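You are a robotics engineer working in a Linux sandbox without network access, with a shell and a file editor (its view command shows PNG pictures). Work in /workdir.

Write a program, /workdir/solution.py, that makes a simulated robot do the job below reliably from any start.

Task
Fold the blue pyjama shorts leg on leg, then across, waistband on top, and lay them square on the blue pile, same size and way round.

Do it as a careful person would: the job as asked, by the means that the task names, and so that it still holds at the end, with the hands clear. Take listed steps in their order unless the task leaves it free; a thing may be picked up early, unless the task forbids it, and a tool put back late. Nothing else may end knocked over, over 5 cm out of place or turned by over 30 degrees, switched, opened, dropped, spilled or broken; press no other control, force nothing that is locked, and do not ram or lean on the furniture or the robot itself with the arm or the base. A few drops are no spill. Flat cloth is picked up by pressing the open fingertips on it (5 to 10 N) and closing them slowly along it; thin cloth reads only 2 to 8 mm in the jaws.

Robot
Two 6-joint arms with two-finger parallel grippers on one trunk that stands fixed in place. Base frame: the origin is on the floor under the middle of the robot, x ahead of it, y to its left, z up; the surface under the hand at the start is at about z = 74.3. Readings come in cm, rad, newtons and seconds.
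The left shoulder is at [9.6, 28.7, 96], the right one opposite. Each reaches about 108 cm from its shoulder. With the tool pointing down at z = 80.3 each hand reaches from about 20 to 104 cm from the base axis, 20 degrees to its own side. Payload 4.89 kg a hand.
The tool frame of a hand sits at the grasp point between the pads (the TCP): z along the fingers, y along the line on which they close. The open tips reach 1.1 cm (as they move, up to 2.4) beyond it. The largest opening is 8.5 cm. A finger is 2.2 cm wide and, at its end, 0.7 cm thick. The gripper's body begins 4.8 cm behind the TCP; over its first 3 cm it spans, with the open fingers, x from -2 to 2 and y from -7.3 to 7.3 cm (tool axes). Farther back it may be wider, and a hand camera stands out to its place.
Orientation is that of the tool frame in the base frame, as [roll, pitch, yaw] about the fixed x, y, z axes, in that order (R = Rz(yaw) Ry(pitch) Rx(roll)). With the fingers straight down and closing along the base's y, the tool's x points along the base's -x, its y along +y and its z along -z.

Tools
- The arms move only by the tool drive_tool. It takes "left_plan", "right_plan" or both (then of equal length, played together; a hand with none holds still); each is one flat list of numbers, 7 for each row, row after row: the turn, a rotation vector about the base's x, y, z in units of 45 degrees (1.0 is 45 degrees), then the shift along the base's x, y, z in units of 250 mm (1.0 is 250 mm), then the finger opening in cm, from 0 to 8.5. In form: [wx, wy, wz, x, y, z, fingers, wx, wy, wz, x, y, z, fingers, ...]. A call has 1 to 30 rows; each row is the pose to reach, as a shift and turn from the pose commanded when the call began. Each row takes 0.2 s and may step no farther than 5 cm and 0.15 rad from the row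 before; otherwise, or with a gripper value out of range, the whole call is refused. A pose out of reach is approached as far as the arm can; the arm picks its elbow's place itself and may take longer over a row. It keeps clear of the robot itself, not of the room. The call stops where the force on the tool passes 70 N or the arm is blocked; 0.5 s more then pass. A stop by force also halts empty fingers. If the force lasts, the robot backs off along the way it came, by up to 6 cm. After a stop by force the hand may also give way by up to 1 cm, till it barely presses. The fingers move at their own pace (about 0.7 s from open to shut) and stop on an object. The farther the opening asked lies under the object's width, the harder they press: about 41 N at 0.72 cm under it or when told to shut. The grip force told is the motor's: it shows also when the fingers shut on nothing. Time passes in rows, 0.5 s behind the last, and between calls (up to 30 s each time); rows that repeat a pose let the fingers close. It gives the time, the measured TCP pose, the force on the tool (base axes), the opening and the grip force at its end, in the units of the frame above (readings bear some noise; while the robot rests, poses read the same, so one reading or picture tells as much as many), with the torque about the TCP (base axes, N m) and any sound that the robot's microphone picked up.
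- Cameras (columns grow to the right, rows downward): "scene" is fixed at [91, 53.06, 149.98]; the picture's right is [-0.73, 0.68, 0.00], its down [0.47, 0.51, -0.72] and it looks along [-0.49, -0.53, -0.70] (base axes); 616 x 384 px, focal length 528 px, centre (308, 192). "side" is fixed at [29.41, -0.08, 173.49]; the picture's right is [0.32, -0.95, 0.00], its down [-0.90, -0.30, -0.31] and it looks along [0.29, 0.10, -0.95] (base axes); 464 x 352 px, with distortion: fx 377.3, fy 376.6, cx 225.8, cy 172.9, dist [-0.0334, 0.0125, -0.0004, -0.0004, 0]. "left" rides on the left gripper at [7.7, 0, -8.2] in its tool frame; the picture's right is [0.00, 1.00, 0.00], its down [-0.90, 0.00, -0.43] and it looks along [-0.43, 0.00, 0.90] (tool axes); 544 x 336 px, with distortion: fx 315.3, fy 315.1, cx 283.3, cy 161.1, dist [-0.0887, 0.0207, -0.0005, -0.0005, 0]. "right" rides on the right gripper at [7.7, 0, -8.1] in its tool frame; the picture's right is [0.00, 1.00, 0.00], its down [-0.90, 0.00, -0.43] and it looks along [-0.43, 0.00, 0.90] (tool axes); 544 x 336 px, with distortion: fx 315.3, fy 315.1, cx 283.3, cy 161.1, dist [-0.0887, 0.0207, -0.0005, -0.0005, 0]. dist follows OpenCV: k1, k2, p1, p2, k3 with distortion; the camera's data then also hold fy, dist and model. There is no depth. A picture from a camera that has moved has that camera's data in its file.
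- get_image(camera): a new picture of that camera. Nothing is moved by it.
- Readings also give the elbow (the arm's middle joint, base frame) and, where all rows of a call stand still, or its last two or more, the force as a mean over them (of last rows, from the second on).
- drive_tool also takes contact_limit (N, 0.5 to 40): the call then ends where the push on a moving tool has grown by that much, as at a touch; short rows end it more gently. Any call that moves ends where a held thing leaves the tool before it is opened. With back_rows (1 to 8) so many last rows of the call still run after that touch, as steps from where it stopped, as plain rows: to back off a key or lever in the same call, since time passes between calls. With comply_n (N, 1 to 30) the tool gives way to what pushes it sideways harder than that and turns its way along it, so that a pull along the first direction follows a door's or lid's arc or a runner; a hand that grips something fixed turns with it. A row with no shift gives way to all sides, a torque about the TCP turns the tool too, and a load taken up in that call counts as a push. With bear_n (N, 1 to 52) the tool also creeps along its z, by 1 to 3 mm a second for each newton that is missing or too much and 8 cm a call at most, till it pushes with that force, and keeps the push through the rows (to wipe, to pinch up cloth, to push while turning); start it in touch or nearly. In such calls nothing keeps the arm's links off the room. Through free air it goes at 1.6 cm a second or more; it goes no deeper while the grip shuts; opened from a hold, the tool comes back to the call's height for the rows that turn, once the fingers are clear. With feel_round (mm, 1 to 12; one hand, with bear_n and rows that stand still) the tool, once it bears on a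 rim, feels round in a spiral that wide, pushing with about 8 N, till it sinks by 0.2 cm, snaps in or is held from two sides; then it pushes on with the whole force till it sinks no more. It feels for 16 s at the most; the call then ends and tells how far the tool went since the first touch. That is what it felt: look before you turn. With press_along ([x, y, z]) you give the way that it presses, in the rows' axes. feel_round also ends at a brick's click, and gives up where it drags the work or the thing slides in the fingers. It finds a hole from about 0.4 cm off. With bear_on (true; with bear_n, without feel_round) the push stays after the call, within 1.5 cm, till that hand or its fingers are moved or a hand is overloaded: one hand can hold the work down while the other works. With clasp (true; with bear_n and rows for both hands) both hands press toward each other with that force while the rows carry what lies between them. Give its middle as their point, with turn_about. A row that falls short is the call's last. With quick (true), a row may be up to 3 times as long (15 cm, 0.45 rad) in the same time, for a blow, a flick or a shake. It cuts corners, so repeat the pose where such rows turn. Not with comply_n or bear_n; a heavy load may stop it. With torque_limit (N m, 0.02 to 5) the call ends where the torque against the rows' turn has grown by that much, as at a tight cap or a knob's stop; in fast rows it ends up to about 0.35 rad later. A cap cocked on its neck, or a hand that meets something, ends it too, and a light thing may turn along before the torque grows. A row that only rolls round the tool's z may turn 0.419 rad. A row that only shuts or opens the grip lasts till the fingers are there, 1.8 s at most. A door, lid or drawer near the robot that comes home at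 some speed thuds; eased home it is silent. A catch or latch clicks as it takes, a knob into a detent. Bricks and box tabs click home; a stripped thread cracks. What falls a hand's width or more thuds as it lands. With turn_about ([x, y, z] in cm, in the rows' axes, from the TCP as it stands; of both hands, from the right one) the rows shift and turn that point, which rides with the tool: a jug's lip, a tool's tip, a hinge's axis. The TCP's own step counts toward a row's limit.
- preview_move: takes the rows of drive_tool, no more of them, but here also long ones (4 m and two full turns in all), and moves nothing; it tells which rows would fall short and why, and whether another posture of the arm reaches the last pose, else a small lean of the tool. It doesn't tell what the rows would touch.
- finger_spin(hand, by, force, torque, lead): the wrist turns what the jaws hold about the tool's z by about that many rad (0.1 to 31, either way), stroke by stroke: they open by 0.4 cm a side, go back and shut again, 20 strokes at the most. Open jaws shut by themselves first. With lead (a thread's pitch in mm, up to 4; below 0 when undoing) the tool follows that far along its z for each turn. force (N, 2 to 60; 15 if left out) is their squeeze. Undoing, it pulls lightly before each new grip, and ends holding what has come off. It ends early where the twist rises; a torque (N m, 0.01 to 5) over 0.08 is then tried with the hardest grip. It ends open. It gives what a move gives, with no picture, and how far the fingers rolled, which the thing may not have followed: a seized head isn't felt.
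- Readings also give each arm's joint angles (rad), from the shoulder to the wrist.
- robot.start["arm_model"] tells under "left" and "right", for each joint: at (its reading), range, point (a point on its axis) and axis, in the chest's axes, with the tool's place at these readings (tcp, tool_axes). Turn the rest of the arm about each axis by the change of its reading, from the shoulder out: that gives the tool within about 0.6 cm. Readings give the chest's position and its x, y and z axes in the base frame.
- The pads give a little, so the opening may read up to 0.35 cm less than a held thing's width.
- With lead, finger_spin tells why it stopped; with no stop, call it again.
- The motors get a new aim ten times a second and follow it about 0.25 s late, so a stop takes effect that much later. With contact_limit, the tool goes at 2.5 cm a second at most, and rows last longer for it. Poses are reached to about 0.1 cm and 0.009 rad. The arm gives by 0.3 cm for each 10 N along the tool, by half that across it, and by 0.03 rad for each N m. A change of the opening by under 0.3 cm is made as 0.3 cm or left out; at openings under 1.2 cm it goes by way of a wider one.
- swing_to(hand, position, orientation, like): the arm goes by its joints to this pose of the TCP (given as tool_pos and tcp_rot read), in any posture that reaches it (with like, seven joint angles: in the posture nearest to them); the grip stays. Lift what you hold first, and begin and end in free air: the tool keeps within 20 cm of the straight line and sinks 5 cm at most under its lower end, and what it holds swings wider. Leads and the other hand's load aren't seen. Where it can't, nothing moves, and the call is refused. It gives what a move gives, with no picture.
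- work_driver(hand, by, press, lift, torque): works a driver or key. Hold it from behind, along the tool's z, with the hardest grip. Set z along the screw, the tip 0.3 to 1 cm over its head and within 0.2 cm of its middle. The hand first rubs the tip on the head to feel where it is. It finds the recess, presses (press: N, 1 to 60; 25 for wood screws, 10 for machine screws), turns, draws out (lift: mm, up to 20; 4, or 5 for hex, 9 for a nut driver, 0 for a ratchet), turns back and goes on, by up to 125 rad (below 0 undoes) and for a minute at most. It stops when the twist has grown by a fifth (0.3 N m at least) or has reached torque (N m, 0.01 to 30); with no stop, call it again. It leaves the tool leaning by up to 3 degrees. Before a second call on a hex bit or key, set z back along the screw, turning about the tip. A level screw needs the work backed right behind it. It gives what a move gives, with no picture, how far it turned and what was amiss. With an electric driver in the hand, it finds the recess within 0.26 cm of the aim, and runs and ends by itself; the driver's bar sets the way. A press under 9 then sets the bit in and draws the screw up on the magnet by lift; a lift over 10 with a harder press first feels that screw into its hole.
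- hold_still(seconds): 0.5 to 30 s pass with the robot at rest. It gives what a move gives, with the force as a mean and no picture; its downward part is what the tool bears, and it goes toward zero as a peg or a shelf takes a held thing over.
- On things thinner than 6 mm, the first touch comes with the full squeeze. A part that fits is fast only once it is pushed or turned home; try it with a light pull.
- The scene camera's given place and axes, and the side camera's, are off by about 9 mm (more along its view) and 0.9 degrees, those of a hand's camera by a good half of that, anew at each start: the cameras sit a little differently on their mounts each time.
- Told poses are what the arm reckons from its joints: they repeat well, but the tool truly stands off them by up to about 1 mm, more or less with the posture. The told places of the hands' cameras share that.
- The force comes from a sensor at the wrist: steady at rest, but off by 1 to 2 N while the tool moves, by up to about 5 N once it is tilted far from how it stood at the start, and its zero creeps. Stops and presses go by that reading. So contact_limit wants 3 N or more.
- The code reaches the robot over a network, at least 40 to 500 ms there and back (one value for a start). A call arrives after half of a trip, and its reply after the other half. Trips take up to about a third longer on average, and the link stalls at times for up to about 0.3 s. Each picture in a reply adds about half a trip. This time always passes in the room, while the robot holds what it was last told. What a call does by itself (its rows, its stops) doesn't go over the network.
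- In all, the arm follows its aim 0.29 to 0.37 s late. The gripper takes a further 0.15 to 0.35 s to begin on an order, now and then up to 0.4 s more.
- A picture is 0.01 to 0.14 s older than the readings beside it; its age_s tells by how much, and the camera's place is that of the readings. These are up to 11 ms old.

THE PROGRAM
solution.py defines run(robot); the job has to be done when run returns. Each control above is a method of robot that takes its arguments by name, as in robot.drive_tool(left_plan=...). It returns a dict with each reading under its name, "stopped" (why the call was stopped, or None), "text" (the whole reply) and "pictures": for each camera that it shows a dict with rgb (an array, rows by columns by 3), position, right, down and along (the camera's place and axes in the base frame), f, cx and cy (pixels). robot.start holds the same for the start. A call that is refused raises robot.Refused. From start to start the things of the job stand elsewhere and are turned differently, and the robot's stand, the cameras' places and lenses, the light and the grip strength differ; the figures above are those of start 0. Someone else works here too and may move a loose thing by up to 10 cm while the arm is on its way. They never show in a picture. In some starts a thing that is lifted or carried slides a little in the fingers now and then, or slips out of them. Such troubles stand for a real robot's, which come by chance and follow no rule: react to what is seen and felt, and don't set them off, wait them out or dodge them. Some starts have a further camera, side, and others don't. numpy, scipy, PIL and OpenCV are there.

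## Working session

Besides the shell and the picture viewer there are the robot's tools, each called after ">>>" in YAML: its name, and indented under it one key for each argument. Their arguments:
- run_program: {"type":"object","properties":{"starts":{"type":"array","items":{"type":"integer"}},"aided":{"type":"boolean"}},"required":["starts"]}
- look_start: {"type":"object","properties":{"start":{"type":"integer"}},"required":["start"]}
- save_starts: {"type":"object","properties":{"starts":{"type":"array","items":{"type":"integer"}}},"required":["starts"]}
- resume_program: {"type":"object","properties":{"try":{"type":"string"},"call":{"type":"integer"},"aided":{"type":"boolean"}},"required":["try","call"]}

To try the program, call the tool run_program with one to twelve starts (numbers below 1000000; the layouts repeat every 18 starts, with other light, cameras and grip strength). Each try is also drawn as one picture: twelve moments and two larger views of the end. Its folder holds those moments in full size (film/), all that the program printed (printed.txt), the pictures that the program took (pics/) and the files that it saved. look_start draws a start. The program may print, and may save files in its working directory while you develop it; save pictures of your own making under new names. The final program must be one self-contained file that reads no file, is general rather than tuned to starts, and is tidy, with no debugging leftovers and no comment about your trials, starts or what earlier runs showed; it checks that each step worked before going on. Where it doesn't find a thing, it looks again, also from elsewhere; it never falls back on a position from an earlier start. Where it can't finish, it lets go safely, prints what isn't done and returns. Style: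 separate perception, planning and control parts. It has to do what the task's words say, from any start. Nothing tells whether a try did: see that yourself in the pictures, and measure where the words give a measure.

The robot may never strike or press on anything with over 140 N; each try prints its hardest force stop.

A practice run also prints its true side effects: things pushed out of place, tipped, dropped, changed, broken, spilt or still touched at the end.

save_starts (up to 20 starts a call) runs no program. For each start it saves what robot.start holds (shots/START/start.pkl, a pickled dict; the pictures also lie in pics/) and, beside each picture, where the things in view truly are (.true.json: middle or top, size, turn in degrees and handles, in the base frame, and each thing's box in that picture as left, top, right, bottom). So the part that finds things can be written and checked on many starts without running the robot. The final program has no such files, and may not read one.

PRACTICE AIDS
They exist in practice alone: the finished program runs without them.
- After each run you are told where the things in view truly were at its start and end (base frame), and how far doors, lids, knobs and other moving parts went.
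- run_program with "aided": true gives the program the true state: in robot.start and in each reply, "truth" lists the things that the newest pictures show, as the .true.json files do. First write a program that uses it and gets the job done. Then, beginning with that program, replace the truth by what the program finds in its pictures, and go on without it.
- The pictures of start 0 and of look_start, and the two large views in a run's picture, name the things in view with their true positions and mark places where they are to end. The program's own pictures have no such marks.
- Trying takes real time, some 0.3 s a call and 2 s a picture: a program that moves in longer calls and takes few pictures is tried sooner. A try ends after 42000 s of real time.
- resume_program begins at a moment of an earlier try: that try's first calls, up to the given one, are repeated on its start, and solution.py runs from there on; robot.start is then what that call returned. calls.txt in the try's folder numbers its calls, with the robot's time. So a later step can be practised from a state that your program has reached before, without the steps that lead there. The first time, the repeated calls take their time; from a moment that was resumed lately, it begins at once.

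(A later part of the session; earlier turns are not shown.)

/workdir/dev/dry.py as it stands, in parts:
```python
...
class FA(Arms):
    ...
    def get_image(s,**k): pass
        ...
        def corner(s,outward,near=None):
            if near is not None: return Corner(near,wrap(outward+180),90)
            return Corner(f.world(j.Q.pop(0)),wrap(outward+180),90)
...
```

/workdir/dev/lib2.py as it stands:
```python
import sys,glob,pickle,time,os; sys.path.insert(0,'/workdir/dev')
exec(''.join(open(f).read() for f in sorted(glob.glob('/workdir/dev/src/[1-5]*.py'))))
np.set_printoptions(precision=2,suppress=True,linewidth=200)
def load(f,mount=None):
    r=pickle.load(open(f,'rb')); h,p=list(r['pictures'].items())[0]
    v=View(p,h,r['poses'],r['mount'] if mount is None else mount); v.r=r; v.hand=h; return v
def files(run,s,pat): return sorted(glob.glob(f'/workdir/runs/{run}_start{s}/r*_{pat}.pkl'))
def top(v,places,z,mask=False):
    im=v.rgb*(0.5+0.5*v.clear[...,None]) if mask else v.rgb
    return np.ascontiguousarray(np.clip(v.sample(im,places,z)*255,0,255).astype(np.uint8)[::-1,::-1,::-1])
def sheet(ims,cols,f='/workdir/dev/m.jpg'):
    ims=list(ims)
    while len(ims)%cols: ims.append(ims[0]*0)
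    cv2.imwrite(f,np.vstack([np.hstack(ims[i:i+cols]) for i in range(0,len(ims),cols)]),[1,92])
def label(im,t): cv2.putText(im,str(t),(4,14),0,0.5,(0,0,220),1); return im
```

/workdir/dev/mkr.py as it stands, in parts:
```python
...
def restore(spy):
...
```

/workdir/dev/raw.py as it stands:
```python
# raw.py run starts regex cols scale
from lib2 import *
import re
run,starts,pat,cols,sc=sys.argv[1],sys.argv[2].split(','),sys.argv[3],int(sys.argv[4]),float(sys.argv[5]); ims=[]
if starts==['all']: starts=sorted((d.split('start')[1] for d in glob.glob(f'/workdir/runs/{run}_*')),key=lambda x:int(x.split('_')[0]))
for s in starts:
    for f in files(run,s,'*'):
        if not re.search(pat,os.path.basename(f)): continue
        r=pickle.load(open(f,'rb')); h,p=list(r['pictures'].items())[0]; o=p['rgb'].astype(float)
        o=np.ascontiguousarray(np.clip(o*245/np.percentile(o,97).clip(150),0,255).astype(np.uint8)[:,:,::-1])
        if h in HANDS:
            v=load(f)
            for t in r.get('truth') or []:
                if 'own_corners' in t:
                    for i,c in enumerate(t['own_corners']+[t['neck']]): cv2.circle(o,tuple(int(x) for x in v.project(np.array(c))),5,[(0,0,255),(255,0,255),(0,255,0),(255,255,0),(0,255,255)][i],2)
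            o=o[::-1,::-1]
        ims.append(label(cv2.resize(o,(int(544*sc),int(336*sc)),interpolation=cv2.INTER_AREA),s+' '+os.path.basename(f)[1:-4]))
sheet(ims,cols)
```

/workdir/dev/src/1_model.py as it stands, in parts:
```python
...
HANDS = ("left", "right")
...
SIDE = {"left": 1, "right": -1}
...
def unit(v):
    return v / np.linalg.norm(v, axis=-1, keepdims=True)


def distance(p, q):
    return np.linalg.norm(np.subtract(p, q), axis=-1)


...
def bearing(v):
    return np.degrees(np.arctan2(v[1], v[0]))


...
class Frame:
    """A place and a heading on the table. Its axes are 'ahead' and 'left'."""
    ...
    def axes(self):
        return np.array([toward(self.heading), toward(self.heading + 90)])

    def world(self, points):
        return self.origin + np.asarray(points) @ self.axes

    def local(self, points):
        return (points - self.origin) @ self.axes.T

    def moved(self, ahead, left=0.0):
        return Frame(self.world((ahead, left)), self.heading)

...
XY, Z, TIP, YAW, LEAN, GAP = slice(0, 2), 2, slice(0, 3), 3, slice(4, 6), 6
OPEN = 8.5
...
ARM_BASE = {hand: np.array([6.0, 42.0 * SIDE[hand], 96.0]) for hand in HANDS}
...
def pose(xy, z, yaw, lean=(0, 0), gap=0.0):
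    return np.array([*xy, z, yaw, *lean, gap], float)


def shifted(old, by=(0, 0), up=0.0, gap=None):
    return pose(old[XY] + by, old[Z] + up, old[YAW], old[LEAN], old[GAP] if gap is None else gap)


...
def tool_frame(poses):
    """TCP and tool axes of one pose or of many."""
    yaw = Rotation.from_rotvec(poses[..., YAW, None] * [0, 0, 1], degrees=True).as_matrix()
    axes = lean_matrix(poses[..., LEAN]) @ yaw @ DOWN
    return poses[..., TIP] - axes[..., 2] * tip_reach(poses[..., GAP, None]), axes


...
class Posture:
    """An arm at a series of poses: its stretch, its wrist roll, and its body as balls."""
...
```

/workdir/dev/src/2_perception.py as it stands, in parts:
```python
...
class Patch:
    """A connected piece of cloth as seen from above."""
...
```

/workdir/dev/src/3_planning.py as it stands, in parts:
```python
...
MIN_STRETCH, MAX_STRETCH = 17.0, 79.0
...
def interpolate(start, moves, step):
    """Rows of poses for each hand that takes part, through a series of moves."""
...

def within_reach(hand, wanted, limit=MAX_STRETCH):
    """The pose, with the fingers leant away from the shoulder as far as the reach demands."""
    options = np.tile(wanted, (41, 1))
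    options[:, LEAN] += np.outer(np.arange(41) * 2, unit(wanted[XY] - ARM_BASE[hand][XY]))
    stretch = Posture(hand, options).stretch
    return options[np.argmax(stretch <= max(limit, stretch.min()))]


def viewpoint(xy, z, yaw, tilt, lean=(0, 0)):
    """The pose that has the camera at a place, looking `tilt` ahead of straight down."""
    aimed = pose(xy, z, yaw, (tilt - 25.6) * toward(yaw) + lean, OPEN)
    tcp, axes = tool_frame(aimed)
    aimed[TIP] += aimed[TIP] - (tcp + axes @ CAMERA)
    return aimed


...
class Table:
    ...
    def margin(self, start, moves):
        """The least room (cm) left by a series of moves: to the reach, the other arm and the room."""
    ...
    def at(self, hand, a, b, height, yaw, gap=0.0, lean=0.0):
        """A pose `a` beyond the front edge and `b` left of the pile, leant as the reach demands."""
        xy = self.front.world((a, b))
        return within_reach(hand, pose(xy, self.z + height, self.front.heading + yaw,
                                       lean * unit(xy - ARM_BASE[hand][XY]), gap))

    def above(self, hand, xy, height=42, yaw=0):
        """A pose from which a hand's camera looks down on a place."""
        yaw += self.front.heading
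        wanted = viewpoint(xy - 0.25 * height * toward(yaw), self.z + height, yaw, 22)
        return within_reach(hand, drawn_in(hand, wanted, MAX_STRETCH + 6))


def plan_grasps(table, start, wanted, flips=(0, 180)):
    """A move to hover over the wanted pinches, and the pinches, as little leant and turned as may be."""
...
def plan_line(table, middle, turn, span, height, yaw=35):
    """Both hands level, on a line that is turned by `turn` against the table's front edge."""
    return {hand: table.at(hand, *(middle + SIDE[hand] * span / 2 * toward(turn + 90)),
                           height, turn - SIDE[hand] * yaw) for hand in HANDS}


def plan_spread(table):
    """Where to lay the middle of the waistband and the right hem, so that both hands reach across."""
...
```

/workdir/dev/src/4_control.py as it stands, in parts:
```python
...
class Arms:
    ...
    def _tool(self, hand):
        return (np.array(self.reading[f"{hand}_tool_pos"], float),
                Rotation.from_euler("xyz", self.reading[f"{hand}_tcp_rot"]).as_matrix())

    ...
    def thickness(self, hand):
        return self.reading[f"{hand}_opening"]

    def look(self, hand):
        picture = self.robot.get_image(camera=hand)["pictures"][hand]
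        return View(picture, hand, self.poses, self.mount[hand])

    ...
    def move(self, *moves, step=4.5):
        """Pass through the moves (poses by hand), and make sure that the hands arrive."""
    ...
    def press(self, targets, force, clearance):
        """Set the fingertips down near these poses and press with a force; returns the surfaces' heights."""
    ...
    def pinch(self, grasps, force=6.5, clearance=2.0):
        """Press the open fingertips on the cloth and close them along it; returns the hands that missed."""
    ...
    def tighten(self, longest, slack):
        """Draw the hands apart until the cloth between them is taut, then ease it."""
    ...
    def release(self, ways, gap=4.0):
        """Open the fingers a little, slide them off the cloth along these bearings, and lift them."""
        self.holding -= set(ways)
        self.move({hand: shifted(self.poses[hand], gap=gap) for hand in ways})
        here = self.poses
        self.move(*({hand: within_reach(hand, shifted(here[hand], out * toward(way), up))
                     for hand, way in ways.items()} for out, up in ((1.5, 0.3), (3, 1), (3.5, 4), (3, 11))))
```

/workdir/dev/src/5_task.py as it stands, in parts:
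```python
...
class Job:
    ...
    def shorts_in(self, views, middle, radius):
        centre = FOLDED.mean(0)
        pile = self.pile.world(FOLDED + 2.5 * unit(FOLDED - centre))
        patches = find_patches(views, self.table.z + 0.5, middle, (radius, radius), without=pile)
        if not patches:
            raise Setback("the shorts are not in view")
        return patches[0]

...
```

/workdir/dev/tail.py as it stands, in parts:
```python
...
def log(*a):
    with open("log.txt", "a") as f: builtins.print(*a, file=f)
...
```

View /workdir/dev/m.jpg

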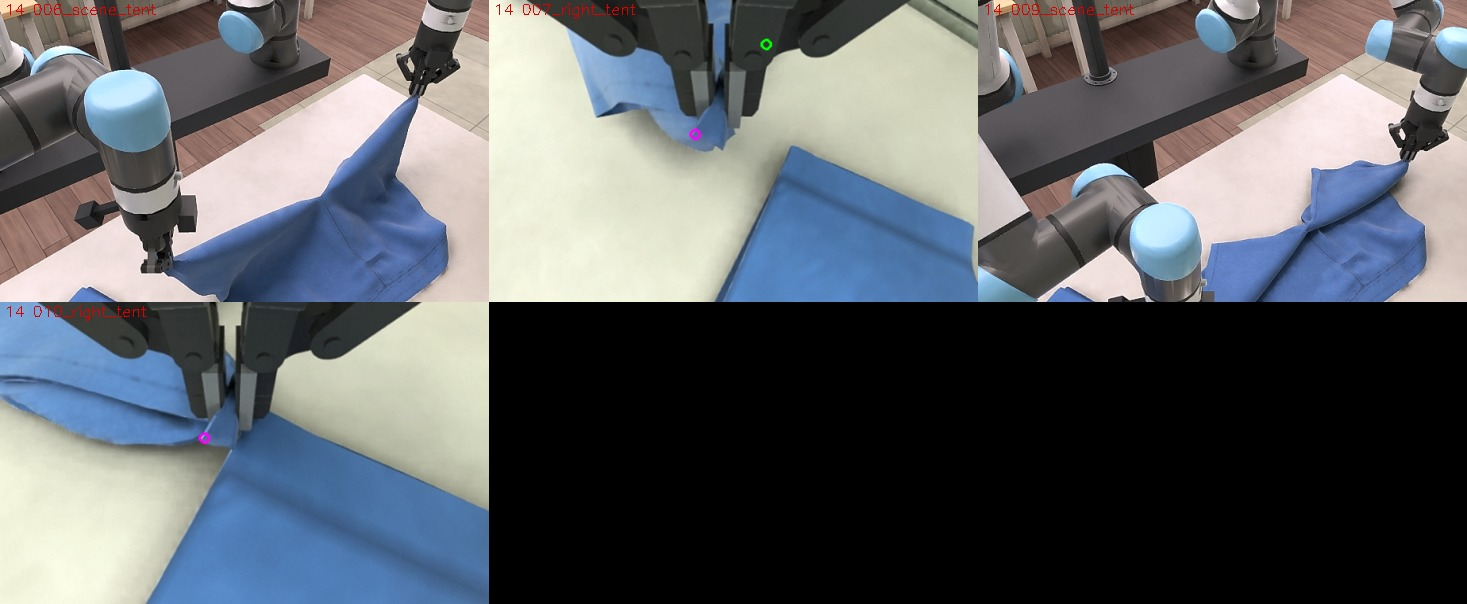

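```bash
cd /workdir/runs/017_start14; ls film; tail -n 22 log.txt | cut -c1-220 | grep t=; python -c "
import cv2; im=cv2.imread('film.png'); cv2.imwrite('/workdir/dev/m.jpg',im[200:])"
```

```text
00_120s.png
01_120s.png
02_123s.png
03_123s.png
04_129s.png
05_129s.png
06_135s.png
07_135s.png
08_138s.png
09_138s.png
10_143s.png
11_143s.png
8 t=138 tent:mv/move n=10 | l [59.16 46.26 80.57] F[-0.7 -0.7  0. ] w0.37 g35.1 | r [ 65.78 -17.9   80.62] F[-1.   0.   0.6] w0.4 g10.1 
11 t=141 tent:mv/move n=11 | l [33.55 39.93 77.85] F[ 0.5 -0.5 -0.2] w0.37 g34.5 | r [ 39.67 -17.15  77.79] F[ 0.3 -0.2  0.3] w0.4 g9.5 
12 t=142 tent:release/move n=1 | l [33.6  39.93 77.65] F[ 0.3 -0.3 -0.1] w3.97 g0.0 | r [ 39.65 -17.16  77.73] F[ 0.  -0.4 -0.5] w4.0 g0.1 
13 t=143 tent:release/move n=5 | l [32.95 40.52 77.86] F[ 0.1 -0.4  0.3] w3.97 g0.1 | r [ 38.82 -18.37  77.92] F[-0.3  0.6 -0.5] w4.0 g0.0 
```

View /workdir/dev/m.jpg

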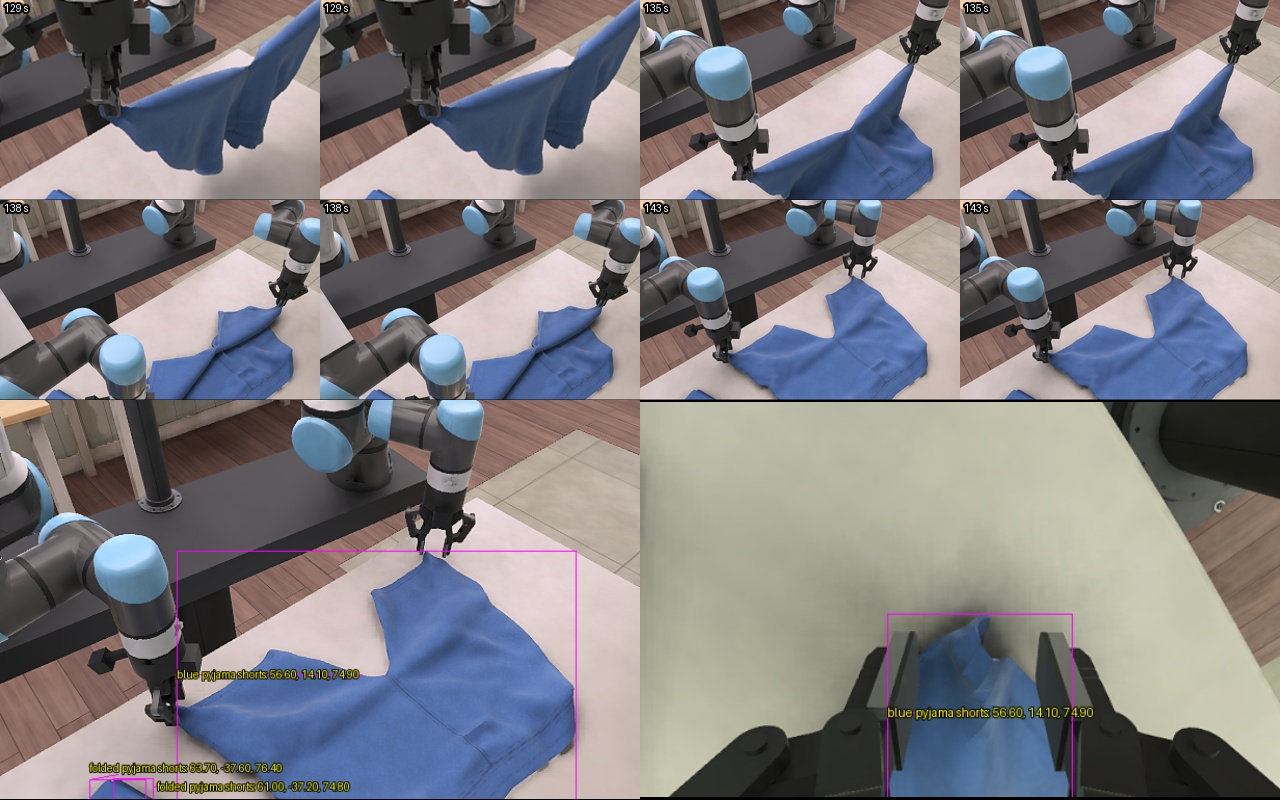

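```bash
cd /workdir/dev; cat > e12.py <<'E'
def go(spy):
    j, s = restore(spy); a, t = j.arms, j.table; m = plan_spread(t)[0]; H = t.front.heading
    def tag(x): spy.tag = x
    def mv(*x, **k): log("margin", round(t.margin(a.poses, x))); a.move(*x, **k)
    W = np.array([max(52, 92 - t.front.origin[0]), 35.0])
    def line(d, z, span=55, yaw=50): return plan_line(t, W - (d, 0), 0, span, z, yaw)
    def see(): mv({"left": t.above("left", t.front.world(W - (34, 0)), 54), "right": t.at("right", 20, -12, 25, 0, OPEN)}); return j.shorts_in([a.look("left")], t.front.world(W - (28, 0)), 45)
    tag("tent"); mv(line(22, 54), line(0, 54, 54))
    mv(line(4, 48), line(24, 30), line(30, 21, 61), step=3.5)
    mv(line(29, 15, 61), line(23, 5, 60), line(25, 2, 58), line(38, 1.5, 55), line(49, 1.2, 48), step=2.5)
    a.release({h: H + SIDE[h] * 130 for h in HANDS})
    tag("flat"); sh = see()
    L = t.front.local(sh.edge); top = L[:, 0].max(); Wc = L[L[:, 0] > top - 6]; N = t.front.world((top, (Wc[:, 1].min() + Wc[:, 1].max()) / 2))
    Q = L[(L[:, 0] < top - 20) & (abs(L[:, 1] - W[1]) < 10)]; C = t.front.world(Q[Q[:, 0].argmax()]); F = Frame(C, bearing(N - C)); P = F.local(sh.points)
    I = {h: F.local(Patch(sh.points[(P[:, 1] * SIDE[h] > 0) & (P[:, 0] < -5)], None, True).corner(F.heading + 180 + SIDE[h] * 35).tip) for h in HANDS}; log("#", F.local(N), I)
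    x = np.mean([I[h][0] for h in HANDS]) + 2.5
    for h in HANDS:
        if I[h][1] * SIDE[h] < 2: continue
        p = pose(F.world(I[h] + (2.5, SIDE[h] * 2)), t.z + 0.15, F.heading, gap=1.5); q = pose(F.world((x - 1, SIDE[h] * 2.7)), t.z + 0.3, F.heading, gap=1.5)
        mv({"right": shifted(p, up=6)}); mv({"right": shifted(p, up=1.5)}, {"right": shifted(p, up=0.6)}, {"right": shifted(p, up=0.15)}, {"right": shifted(p, up=0.15)}, {"right": q}, {"right": q}, {"right": shifted(q, up=6)}, step=2)
    sh = see()
    tag("centre"); hover, g = plan_grasps(t, a.poses, {"right": pose(F.world((x - 1, 0)), t.z + 0.2, F.heading, gap=7.5), "left": pose(N - 7 * F.axes[0], t.z + 0.2, F.heading, gap=7)})
    a.move(hover); a.look("right"); a.pinch(g, force=10); a.look("left"); a.look("right"); log("# w", a.thickness("left"), a.thickness("right"))
    l, r = g["left"][XY], g["right"][XY]; E = Frame((l + r) / 2, bearing(l - r) - 90)
    def hands(at, span, z, lean=0): return {h: within_reach(h, pose(at.world((0, SIDE[h] * span / 2)), t.z + z, p[YAW], lean * at.axes[0])) for h, p in g.items()}
    span = a.span - 1
    mv(hands(E.moved(5), span, 25), hands(E.moved(27), span, 32), step=3.5); a.tighten(span + 6, 1); span = a.span; log("# span", span, distance(l, r)); spy.get_image("scene")
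    mv(hands(E.moved(30), span, 30), hands(E.moved(26), span, 24), hands(E.moved(3), span, 3, 30), hands(E.moved(1), span, 1.2, 30), step=3)
    a.release({h: E.heading + 180 for h in HANDS}, gap=3)
    tag("half"); mv({"left": t.above("left", t.front.world(W - (34, 15)), 50), "right": t.at("right", 20, -22, 25, 0, OPEN)}); a.look("left"); spy.get_image("scene")
E
python mkr.py 011 e12.py
```

```text
(no output)
```

>>> resume_program:
  try: "011_start14"
  call: 77
  aided: true

```text
start 14: the program ran to its end; ended at 144 s after 9 calls; force stops 0; side effects: none; picture: runs/018_start14/film.png
truly, at the start (base frame, cm): blue pyjama shorts middle [53.2, 1.9, 76.6], its own corners (two of the hem, then the upper outer ends) [[55.8, 9.6, 74.1], [57.0, -8.0, 74.2], [52.7, 3.0, 76.1], [55.7, 4.0, 76.8]], the middle of its top edge [57.1, 9.2, 76.5], 21% lying open; folded pyjama shorts middle [63.7, -37.6, 76.4], turned -60.0 degrees; folded pyjama shorts middle [61.0, -37.2, 74.8], turned -63.0 degrees
truly, at the end (base frame, cm): blue pyjama shorts middle [59.7, 17.3, 75.0], its own corners (two of the hem, then the upper outer ends) [[37.0, 38.2, 74.7], [40.0, -10.6, 74.7], [81.4, 0.4, 74.9], [77.5, 37.9, 75.0]], the middle of its top edge [80.9, 19.3, 74.3], 71% lying open
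Setback('the right hand fell short (None)')
```

```bash
cd /workdir/dev; grep -h -E "^#|^margin|Error|Setback" ../runs/018*/log.txt | cut -c1-100 | tr '\n' ' '; python raw.py 018 14 . 3 0.9
```

```text
margin 2 margin -4 margin 2 margin 11 # [25.26 -0.  ] {'left': array([-15.45,  12.09]), 'right': array([-14.47, -10.28])} margin 1     raise Setback(f"the {hand} hand fell short ({self.reading['stopped']})") <run_path>.Setback: the right hand fell short (None) 
```

View /workdir/dev/m.jpg

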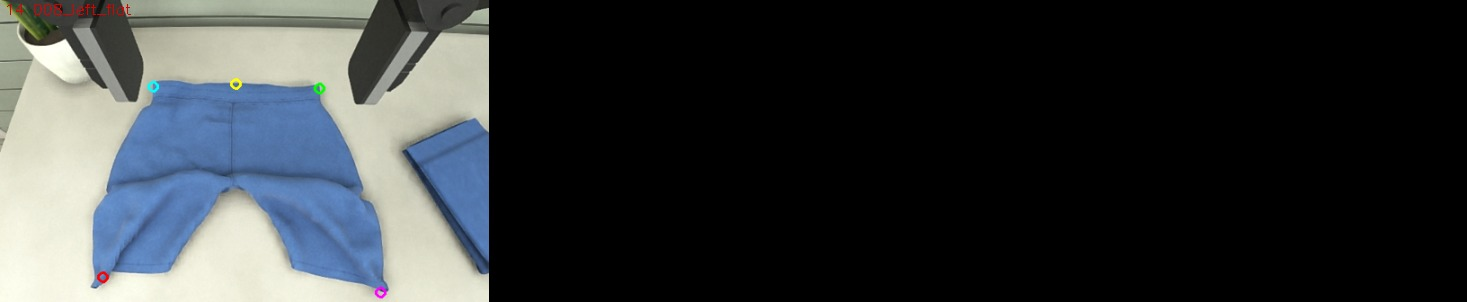

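```bash
cd /workdir/dev; grep t= ../runs/018*/log.txt | tail -2 | cut -c1-200; grep -A3 -e "--- 9" ../runs/018*/text.txt | cut -c1-400; python - <<'E'
s=open('e12.py').read()
a=s.index("    x = np.mean"); b=s.index("    sh = see()\n    tag(\"centre\")")
s=s[:a]+'''    x = -50 + F.local(N)[0]
    p = {h: pose(F.world(I[h] + (2.3, SIDE[h] * 1.5)), t.z + 0.7, F.heading - 90 * SIDE[h], -30 * SIDE[h] * F.axes[1], 1.5) for h in HANDS}
    mv({h: shifted(q, up=12) for h, q in p.items()}); log("#", a.press(p, 4, 2)); here = a.poses
    q = {h: shifted(here[h], F.world((x, SIDE[h] * 2.6)) - here[h][XY]) for h in HANDS}
    mv(q, step=1.5); a.look("right"); mv({h: shifted(q[h], up=3) for h in HANDS}, {h: shifted(q[h], 10 * SIDE[h] * F.axes[1], up=10) for h in HANDS})
    sh = see(); P = F.local(sh.points); P = P[abs(P[:, 1]) < 4]; N = F.world((P[:, 0].max(), 0)); x = P[:, 0].min() + 4.2; log("#", P[:, 0].max(), P[:, 0].min())
'''+s[b+len("    sh = see()\n"):]
s=s.replace("line(49, 1.2, 48)","line(50, 1.2, 52)")
open('e12.py','w').write(s)
E
python mkr.py 011 e12.py
```

```text
7 t=141 flat:see/mv/move n=10 | l [ 47.96  15.61 119.54] F[-0.2  0.3 -0.6] w8.53 g0.0 | r [ 51.84 -31.21 100.29] F[-0.4  0.3 -0.6] w8.49 g0.1 
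9 t=144 flat:mv/move n=15 | r [45.57  7.37 89.34] F[ 0.2 -0.7  0. ] w3.88 g0.1 
--- 9
t: 143.8
left_tool_pos: [47.97, 15.62, 119.56]
left_tcp_rot: [-3.138, -0.061, -3.042]
```

>>> resume_program:
  try: "011_start14"
  call: 77
  aided: true

```text
start 14: the program ran to its end; ended at 158 s after 19 calls; force stops 0; side effects: pyjama shorts is still touched; picture: runs/019_start14/film.png
truly, at the start (base frame, cm): blue pyjama shorts middle [53.2, 1.9, 76.6], its own corners (two of the hem, then the upper outer ends) [[55.8, 9.6, 74.1], [57.0, -8.0, 74.2], [52.7, 3.0, 76.1], [55.7, 4.0, 76.8]], the middle of its top edge [57.1, 9.2, 76.5], 21% lying open; folded pyjama shorts middle [63.7, -37.6, 76.4], turned -60.0 degrees; folded pyjama shorts middle [61.0, -37.2, 74.8], turned -63.0 degrees
truly, at the end (base frame, cm): blue pyjama shorts middle [54.9, 17.1, 74.7], its own corners (two of the hem, then the upper outer ends) [[30.9, 38.0, 74.2], [33.0, -9.8, 74.2], [78.4, 0.4, 76.3], [75.6, 37.0, 76.0]], the middle of its top edge [78.9, 18.9, 74.3], 86% lying open
Setback('the left hand fell short (None)')
```

```bash
cd /workdir/dev; grep -h -E "^#|^margin|Error|Setback" ../runs/019*/log.txt | cut -c1-100 | tr '\n' ' '; python raw.py 019 14 . 3 0.9
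```

```text
margin 2 margin -4 margin 0 margin 9 # [27.34  0.  ] {'left': array([-11.69,  12.  ]), 'right': array([-11.09, -11.08])} margin 11 # {'left': np.float64(74.82334133293415), 'right': np.float64(74.92496049665341)} margin -5     raise Setback(f"the {hand} hand fell short ({self.reading['stopped']})") <run_path>.Setback: the left hand fell short (None) 
```

View /workdir/dev/m.jpg

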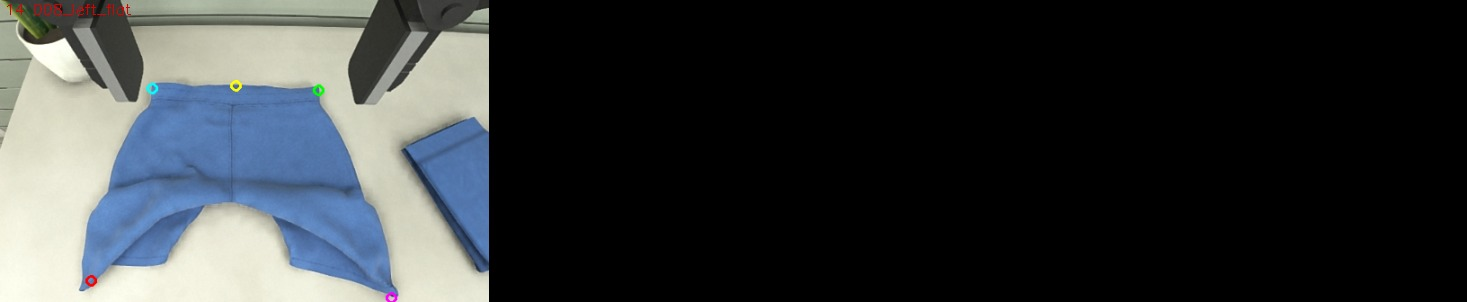

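```bash
cd /workdir/dev; grep t= ../runs/019*/log.txt | tail -4 | cut -c1-200; grep -A30 -e "--- 19" ../runs/019*/text.txt | grep -v -E "^(left|right|chest)" | cut -c1-500;  grep -A30 -e "--- 9" ../runs/018*/text.txt | grep -v -E "^(left|right|chest)" | cut -c1-500; python -c "
import cv2; im=cv2.imread('../runs/019_start14/film.png'); cv2.imwrite('/workdir/dev/m.jpg',im[600:])"
```

```text
16 t=153 flat:press/move n=1 | l [42.76 30.7  76.8 ] F[-0.2 -1.1  2.8] w1.52 g0.1 
17 t=154 flat:press/move n=1 | l [42.77 30.72 76.79] F[-0.8 -1.4  6.1] w1.52 g0.1 
18 t=155 flat:press/move n=1 | l [42.72 30.7  76.8 ] F[0.5 0.3 3.4] w1.52 g0.5 
19 t=158 flat:mv/move n=12 | l [33.76 22.21 76.82] F[1.9 1.5 5.1] w1.52 g0.5 | r [34.56  9.   76.89] F[1.5 0.3 2.2] w1.49 g0.7 
--- 19
t: 157.6
--- 9
t: 143.8
```

View /workdir/dev/m.jpg

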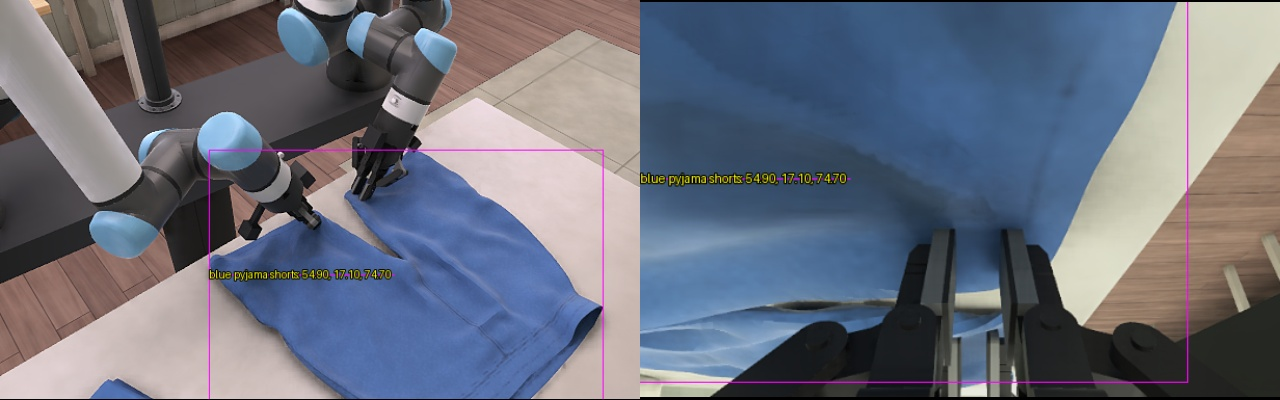

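```bash
cd /workdir/dev; python - <<'E'
s=open('src/3_planning.py').read()
a=s.index("def within_reach"); b=s.index("def viewpoint")
s=s[:a]+'''def within_reach(hand, wanted, limit=MAX_STRETCH):
    """The pose, with the fingers leant from or to the shoulder as far as the reach demands."""
    leans = sorted(range(-30, 81, 2), key=abs)
    options = np.tile(wanted, (len(leans), 1))
    options[:, LEAN] += np.outer(leans, unit(wanted[XY] - ARM_BASE[hand][XY]))
    stretch = Posture(hand, options).stretch
    return options[np.abs(stretch - np.clip(stretch, MIN_STRETCH + 5, limit)).argmin()]


'''+s[b:]
open('src/3_planning.py','w').write(s)
s=open('e12.py').read()
s=s.replace("line(38, 1.5, 55), line(50, 1.2, 52)","line(36, 1.5, 56), line(45, 1.2, 50)").replace("x = -50 +","x = -49 +")
open('e12.py','w').write(s)
E
python mkr.py 011 e12.py
```

```text
(no output)
```

>>> resume_program:
  try: "011_start14"
  call: 77
  aided: true

```text
start 14: the program ran to its end; ended at 152 s after 14 calls; force stops 0; side effects: pyjama shorts is still touched; picture: runs/020_start14/film.png
truly, at the start (base frame, cm): blue pyjama shorts middle [53.2, 1.9, 76.6], its own corners (two of the hem, then the upper outer ends) [[55.8, 9.6, 74.1], [57.0, -8.0, 74.2], [52.7, 3.0, 76.1], [55.7, 4.0, 76.8]], the middle of its top edge [57.1, 9.2, 76.5], 21% lying open; folded pyjama shorts middle [63.7, -37.6, 76.4], turned -60.0 degrees; folded pyjama shorts middle [61.0, -37.2, 74.8], turned -63.0 degrees
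truly, at the end (base frame, cm): blue pyjama shorts middle [54.8, 17.6, 74.8], its own corners (two of the hem, then the upper outer ends) [[31.4, 37.4, 74.2], [33.6, -7.1, 74.2], [77.3, 0.3, 76.5], [75.8, 36.8, 76.0]], the middle of its top edge [78.8, 18.7, 74.3], 84% lying open
Setback('the left hand fell short (None)')
```

```bash
cd /workdir/dev; grep -h -E "^#|^margin|Error|Setback" ../runs/020*/log.txt | cut -c1-100 | tr '\n' ' '; python raw.py 020 14 . 3 0.9
```

```text
margin 2 margin -4 margin 4 margin 13 # [24.03  0.  ] {'left': array([-11.88,  11.29]), 'right': array([-11.02, -11.85])} margin 11 # {'left': np.float64(74.92178736326296), 'right': np.float64(74.9237683474966)} margin -4     raise Setback(f"the {hand} hand fell short ({self.reading['stopped']})") <run_path>.Setback: the left hand fell short (None) 
```

View /workdir/dev/m.jpg

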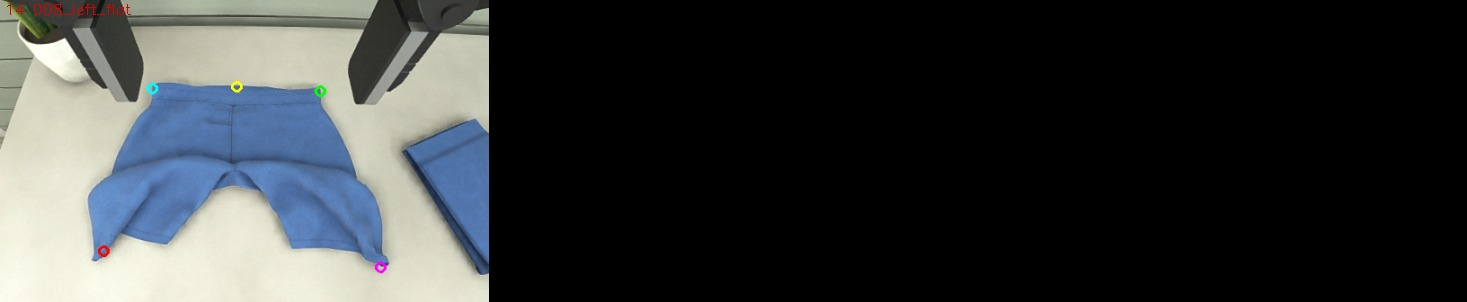

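```bash
cd /workdir/dev; grep t= ../runs/020*/log.txt | tail -1 | cut -c1-200; cat > e13.py <<'E'
def go(spy):
    j, s = restore(spy); a, t = j.arms, j.table; a.holding.clear()
    def pv(name, *moves):
        rows = interpolate(a.poses, moves, 400); rows = {h: np.array([m[h] for m in moves]) for h in HANDS}; plans = {}
        for hand, poses in rows.items():
            (tcp, axes), (tcps, all_axes) = a._tool(hand), tool_frame(poses)
            plans[f"{hand}_plan"] = np.c_[Rotation.from_matrix(all_axes @ axes.T).as_rotvec(degrees=True) / 45, (tcps - tcp) / 25, poses[:, GAP]].ravel().tolist()
        l, r = [Posture(h, rows[h]) for h in HANDS]; ap = (distance(l.balls[:, :, None], r.balls[:, None]) - l.radii[:, None] - r.radii).min((1, 2))
        log("#", name, "apart", ap.round(), "stretch", l.stretch.round(), spy.r.preview_move(**plans)["text"][:330])
    for x, lean, back in ((33, 30, 0), (33, 30, 20), (42, 30, 0), (60, 30, 0), (60, 15, 0), (42, 38, 0)):
        pv((x, lean, back), *({h: pose((x, 15.5 + SIDE[h] * d), t.z + 1, -90 * SIDE[h], (-back, -lean * SIDE[h]), 1.5) for h in HANDS} for d in (14, 10, 8, 6, 5, 4, 3, 2)))
E
python mkr.py 011 e13.py
```

```text
14 t=152 flat:mv/move n=13 | l [33.36 21.33 76.86] F[1.4 0.9 3.5] w1.49 g1.3 | r [33.18 11.44 76.9 ] F[1.5 0.1 1.3] w1.49 g0.5 
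```

>>> resume_program:
  try: "011_start14"
  call: 77

```text
start 14: the program ran to its end; ended at 124 s after 7 calls; force stops 0; side effects: pyjama shorts is still touched; picture: runs/021_start14/film.png
truly, at the start (base frame, cm): blue pyjama shorts middle [53.2, 1.9, 76.6], its own corners (two of the hem, then the upper outer ends) [[55.8, 9.6, 74.1], [57.0, -8.0, 74.2], [52.7, 3.0, 76.1], [55.7, 4.0, 76.8]], the middle of its top edge [57.1, 9.2, 76.5], 21% lying open; folded pyjama shorts middle [63.7, -37.6, 76.4], turned -60.0 degrees; folded pyjama shorts middle [61.0, -37.2, 74.8], turned -63.0 degrees
truly, at the end (base frame, cm): blue pyjama shorts middle [56.1, 16.1, 78.8], its own corners (two of the hem, then the upper outer ends) [[57.4, 43.3, 93.9], [61.5, -11.5, 94.2], [42.5, -2.9, 74.3], [37.4, 31.8, 74.2]], the middle of its top edge [37.8, 14.3, 74.2], 49% lying open; folded pyjama shorts middle [63.7, -37.6, 76.4], turned -60.0 degrees; snake plant middle [83.1, 57.7, 99.0], turned -72.0 degrees; folded pyjama shorts middle [61.0, -37.2, 74.8], turned -63.0 degrees
```

```bash
cd /workdir/dev; cat ../runs/021*/log.txt | cut -c1-460
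```

```text
# (33, 30, 0) apart [30. 22. 18. 14. 12. 10.  8.  6.] stretch [15. 15. 15. 15. 15. 16. 16. 16.] left hand would fall short: row 1, 2, 3, 4, 5, 6, 7, 8 (row 1: the arm would meet the robot's body; short by 0.5 cm and 0.017 rad; another posture of the arm reaches the last pose)
# (33, 30, 20) apart [30. 22. 18. 14. 12. 10.  8.  6.] stretch [25. 25. 25. 25. 26. 26. 26. 26.] every row is in reach
# (42, 30, 0) apart [30. 22. 18. 14. 12. 10.  8.  6.] stretch [24. 24. 24. 24. 25. 25. 25. 25.] every row is in reach
# (60, 30, 0) apart [30. 22. 18. 14. 12. 10.  8.  6.] stretch [43. 43. 43. 43. 43. 43. 43. 44.] every row is in reach
# (60, 15, 0) apart [25. 17. 13.  9.  7.  5.  3.  1.] stretch [43. 43. 44. 44. 45. 45. 45. 45.] every row is in reach
# (42, 38, 0) apart [33. 25. 21. 17. 15. 13. 11.  9.] stretch [25. 24. 24. 24. 24. 24. 24. 24.] every row is in reach
real 6.616185903549194
```

```bash
cd /workdir/dev; python - <<'E'
s=open('e12.py').read()
s=s.replace("q = {h: shifted(here[h], F.world((x, SIDE[h] * 2.6)) - here[h][XY]) for h in HANDS}","q = {h: within_reach(h, shifted(here[h], F.world((x, SIDE[h] * 2.6)) - here[h][XY])) for h in HANDS}\n    for h in HANDS: q[h][Z] += 0.02 * distance(q[h][LEAN], here[h][LEAN])")
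s=s.replace("{h: shifted(q[h], 10 * SIDE[h] * F.axes[1], up=10) for h in HANDS}","{h: within_reach(h, shifted(q[h], 10 * SIDE[h] * F.axes[1], up=10)) for h in HANDS}")
s=s.replace("mv(line(4, 48), line(24, 30), line(30, 21, 61), step=3.5)","mv(line(4, 48), line(21, 30), line(26, 21, 61), step=3.5)")
s=s.replace("mv(line(29, 15, 61), line(23, 5, 60), line(25, 2, 58), line(36, 1.5, 56), line(45, 1.2, 50)","mv(line(25, 15, 61), line(19, 5, 60), line(21, 2, 58), line(32, 1.5, 56), line(41, 1.2, 50)")
open('e12.py','w').write(s)
E
python mkr.py 011 e12.py
```

```text
(no output)
```

>>> resume_program:
  try: "011_start14"
  call: 77
  aided: true

```text
start 14: the program ran to its end; ended at 198 s after 38 calls; force stops 0; side effects: none; picture: runs/022_start14/film.png
truly, at the start (base frame, cm): blue pyjama shorts middle [53.2, 1.9, 76.6], its own corners (two of the hem, then the upper outer ends) [[55.8, 9.6, 74.1], [57.0, -8.0, 74.2], [52.7, 3.0, 76.1], [55.7, 4.0, 76.8]], the middle of its top edge [57.1, 9.2, 76.5], 21% lying open; folded pyjama shorts middle [63.7, -37.6, 76.4], turned -60.0 degrees; folded pyjama shorts middle [61.0, -37.2, 74.8], turned -63.0 degrees
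truly, at the end (base frame, cm): blue pyjama shorts middle [60.0, 4.6, 75.1], its own corners (two of the hem, then the upper outer ends) [[54.5, 4.2, 74.2], [29.7, 1.8, 74.2], [74.8, 2.0, 77.5], [85.5, 4.5, 75.0]], the middle of its top edge [78.2, 18.7, 76.1], 50% lying open; folded pyjama shorts middle [63.7, -37.6, 76.4], turned -60.0 degrees; folded pyjama shorts middle [61.0, -37.2, 74.8], turned -63.0 degrees
```

```bash
cd /workdir/dev; grep -h -E "^#|^margin|Error|Setback" ../runs/022*/log.txt | cut -c1-100 | tr '\n' ' '; python raw.py 022 14 . 3 0.9
```

```text
margin 2 margin -4 margin 0 margin 15 # [21.42  0.  ] {'left': array([-11.02,  14.74]), 'right': array([-13.82, -14.87])} margin 13 # {'left': np.float64(74.80653138506854), 'right': np.float64(74.91599229074913)} margin 2 margin 3 margin 8 # 16.9341137867702 -24.496587313857685 # w 0.68 0.65 margin 3 # span 34.62230151283106 31.230701100627897 margin 2 margin 8 
```

View /workdir/dev/m.jpg

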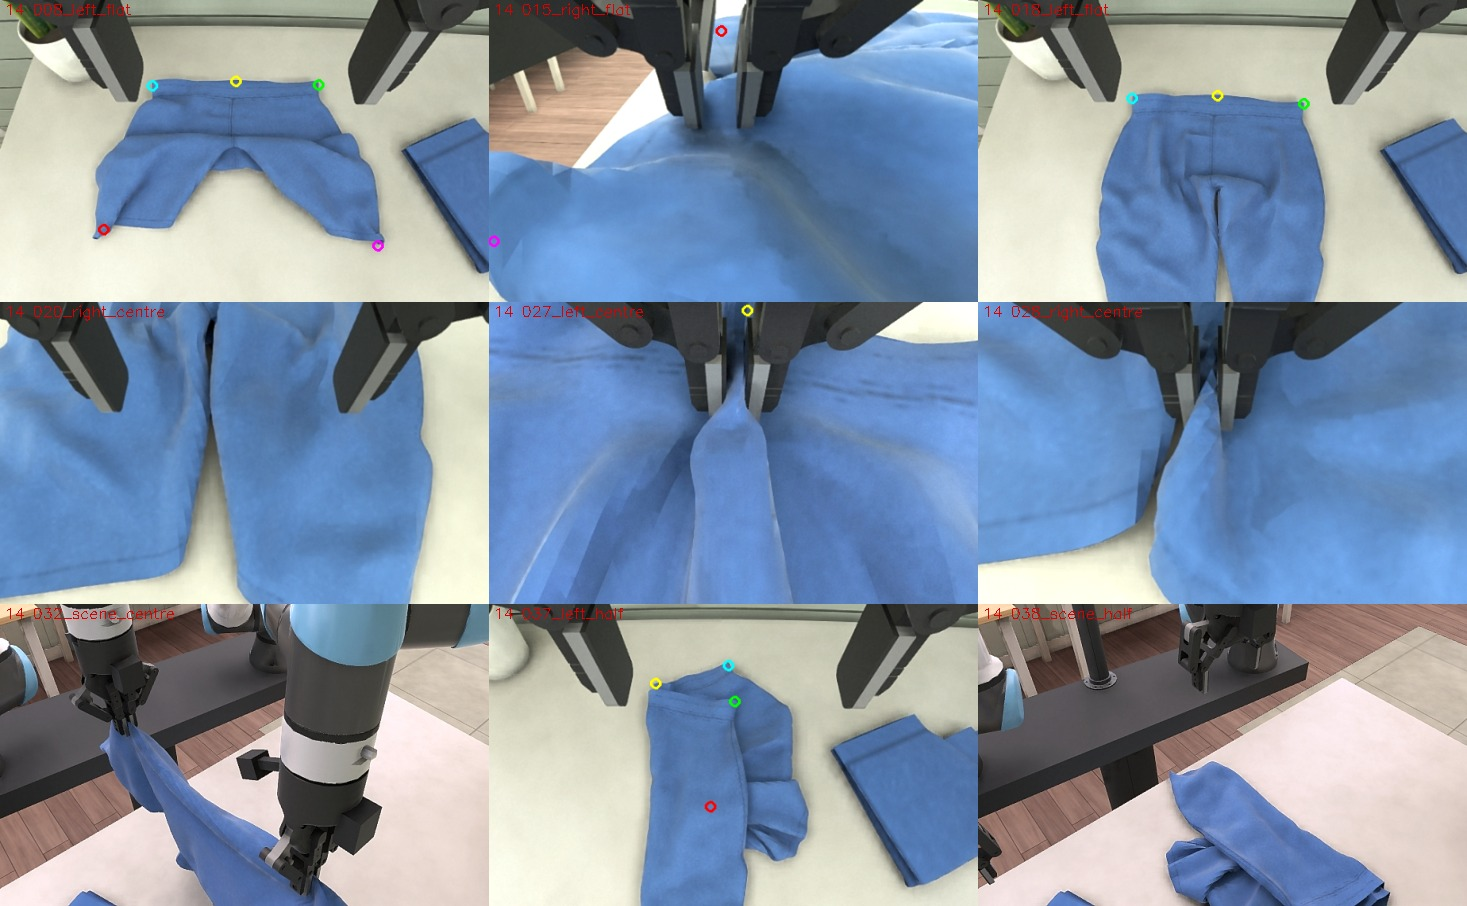

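```bash
cd /workdir/dev; python - <<'E'
s=open('e12.py').read()
s=s.replace("mv(line(4, 48), line(21, 30), line(26, 21, 61), step=3.5)","mv(line(4, 48), line(24, 30), line(30, 21, 61), step=3.5)")
s=s.replace("mv(line(25, 15, 61), line(19, 5, 60), line(21, 2, 58), line(32, 1.5, 56), line(41, 1.2, 50)","mv(line(29, 15, 61), line(24, 5, 60), line(26, 2, 58), line(38, 1.5, 55), line(48, 1.2, 48)")
s=s.replace("W - (34, 0)), 54)","W - (42, 0)), 58)").replace("W - (34, 15)), 50)","W - (42, 15)), 54)")
s=s.replace("(2.3, SIDE[h] * 1.5)","(3.2, SIDE[h] * 2.2)").replace("x = -49 +","x = -46 +").replace("SIDE[h] * 2.6","SIDE[h] * 2.4")
s=s.replace('''N = F.world((P[:, 0].max(), 0)); x = P[:, 0].min() + 4.2;''','''N = F.world((P[:, 0].max(), 0)); x = max(P[P[:, 1] > 1.5, 0].min(), P[P[:, 1] < -1.5, 0].min()) + 4.2;''')
s=s.replace("gap=7.5","gap=8.5").replace("N - 7 * F","N - 5 * F")
open('e12.py','w').write(s)
E
python mkr.py 011 e12.py
```

```text
(no output)
```

>>> resume_program:
  try: "011_start14"
  call: 77
  aided: true

```text
start 14: the program ran to its end; ended at 193 s after 38 calls; force stops 0; side effects: none; picture: runs/023_start14/film.png
truly, at the start (base frame, cm): blue pyjama shorts middle [53.2, 1.9, 76.6], its own corners (two of the hem, then the upper outer ends) [[55.8, 9.6, 74.1], [57.0, -8.0, 74.2], [52.7, 3.0, 76.1], [55.7, 4.0, 76.8]], the middle of its top edge [57.1, 9.2, 76.5], 21% lying open; folded pyjama shorts middle [63.7, -37.6, 76.4], turned -60.0 degrees; folded pyjama shorts middle [61.0, -37.2, 74.8], turned -63.0 degrees
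truly, at the end (base frame, cm): blue pyjama shorts middle [56.4, 8.2, 75.2], its own corners (two of the hem, then the upper outer ends) [[35.4, -2.8, 74.2], [32.1, -4.9, 74.8], [76.6, 4.3, 79.1], [79.8, 3.1, 74.8]], the middle of its top edge [78.7, 19.3, 76.4], 44% lying open; folded pyjama shorts middle [63.7, -37.6, 76.4], turned -60.0 degrees; folded pyjama shorts middle [61.0, -37.2, 74.8], turned -63.0 degrees
```

```bash
cd /workdir/dev; grep -h -E "^#|^margin|Error|Setback" ../runs/023*/log.txt | cut -c1-100 | tr '\n' ' '; python raw.py 023 14 . 3 0.9
```

```text
margin 2 margin -4 margin 5 margin 12 # [24.41 -0.  ] {'left': array([-13.43,  10.86]), 'right': array([-13.16, -11.73])} margin 11 # {'left': np.float64(74.94839755601731), 'right': np.float64(74.94641102720884)} margin 2 margin 3 margin 10 # 22.42701555078824 -24.50116042902308 # w 0.59 0.56 margin 2 # span 37.17040567191561 35.424430749248906 margin 2 margin 4 
```

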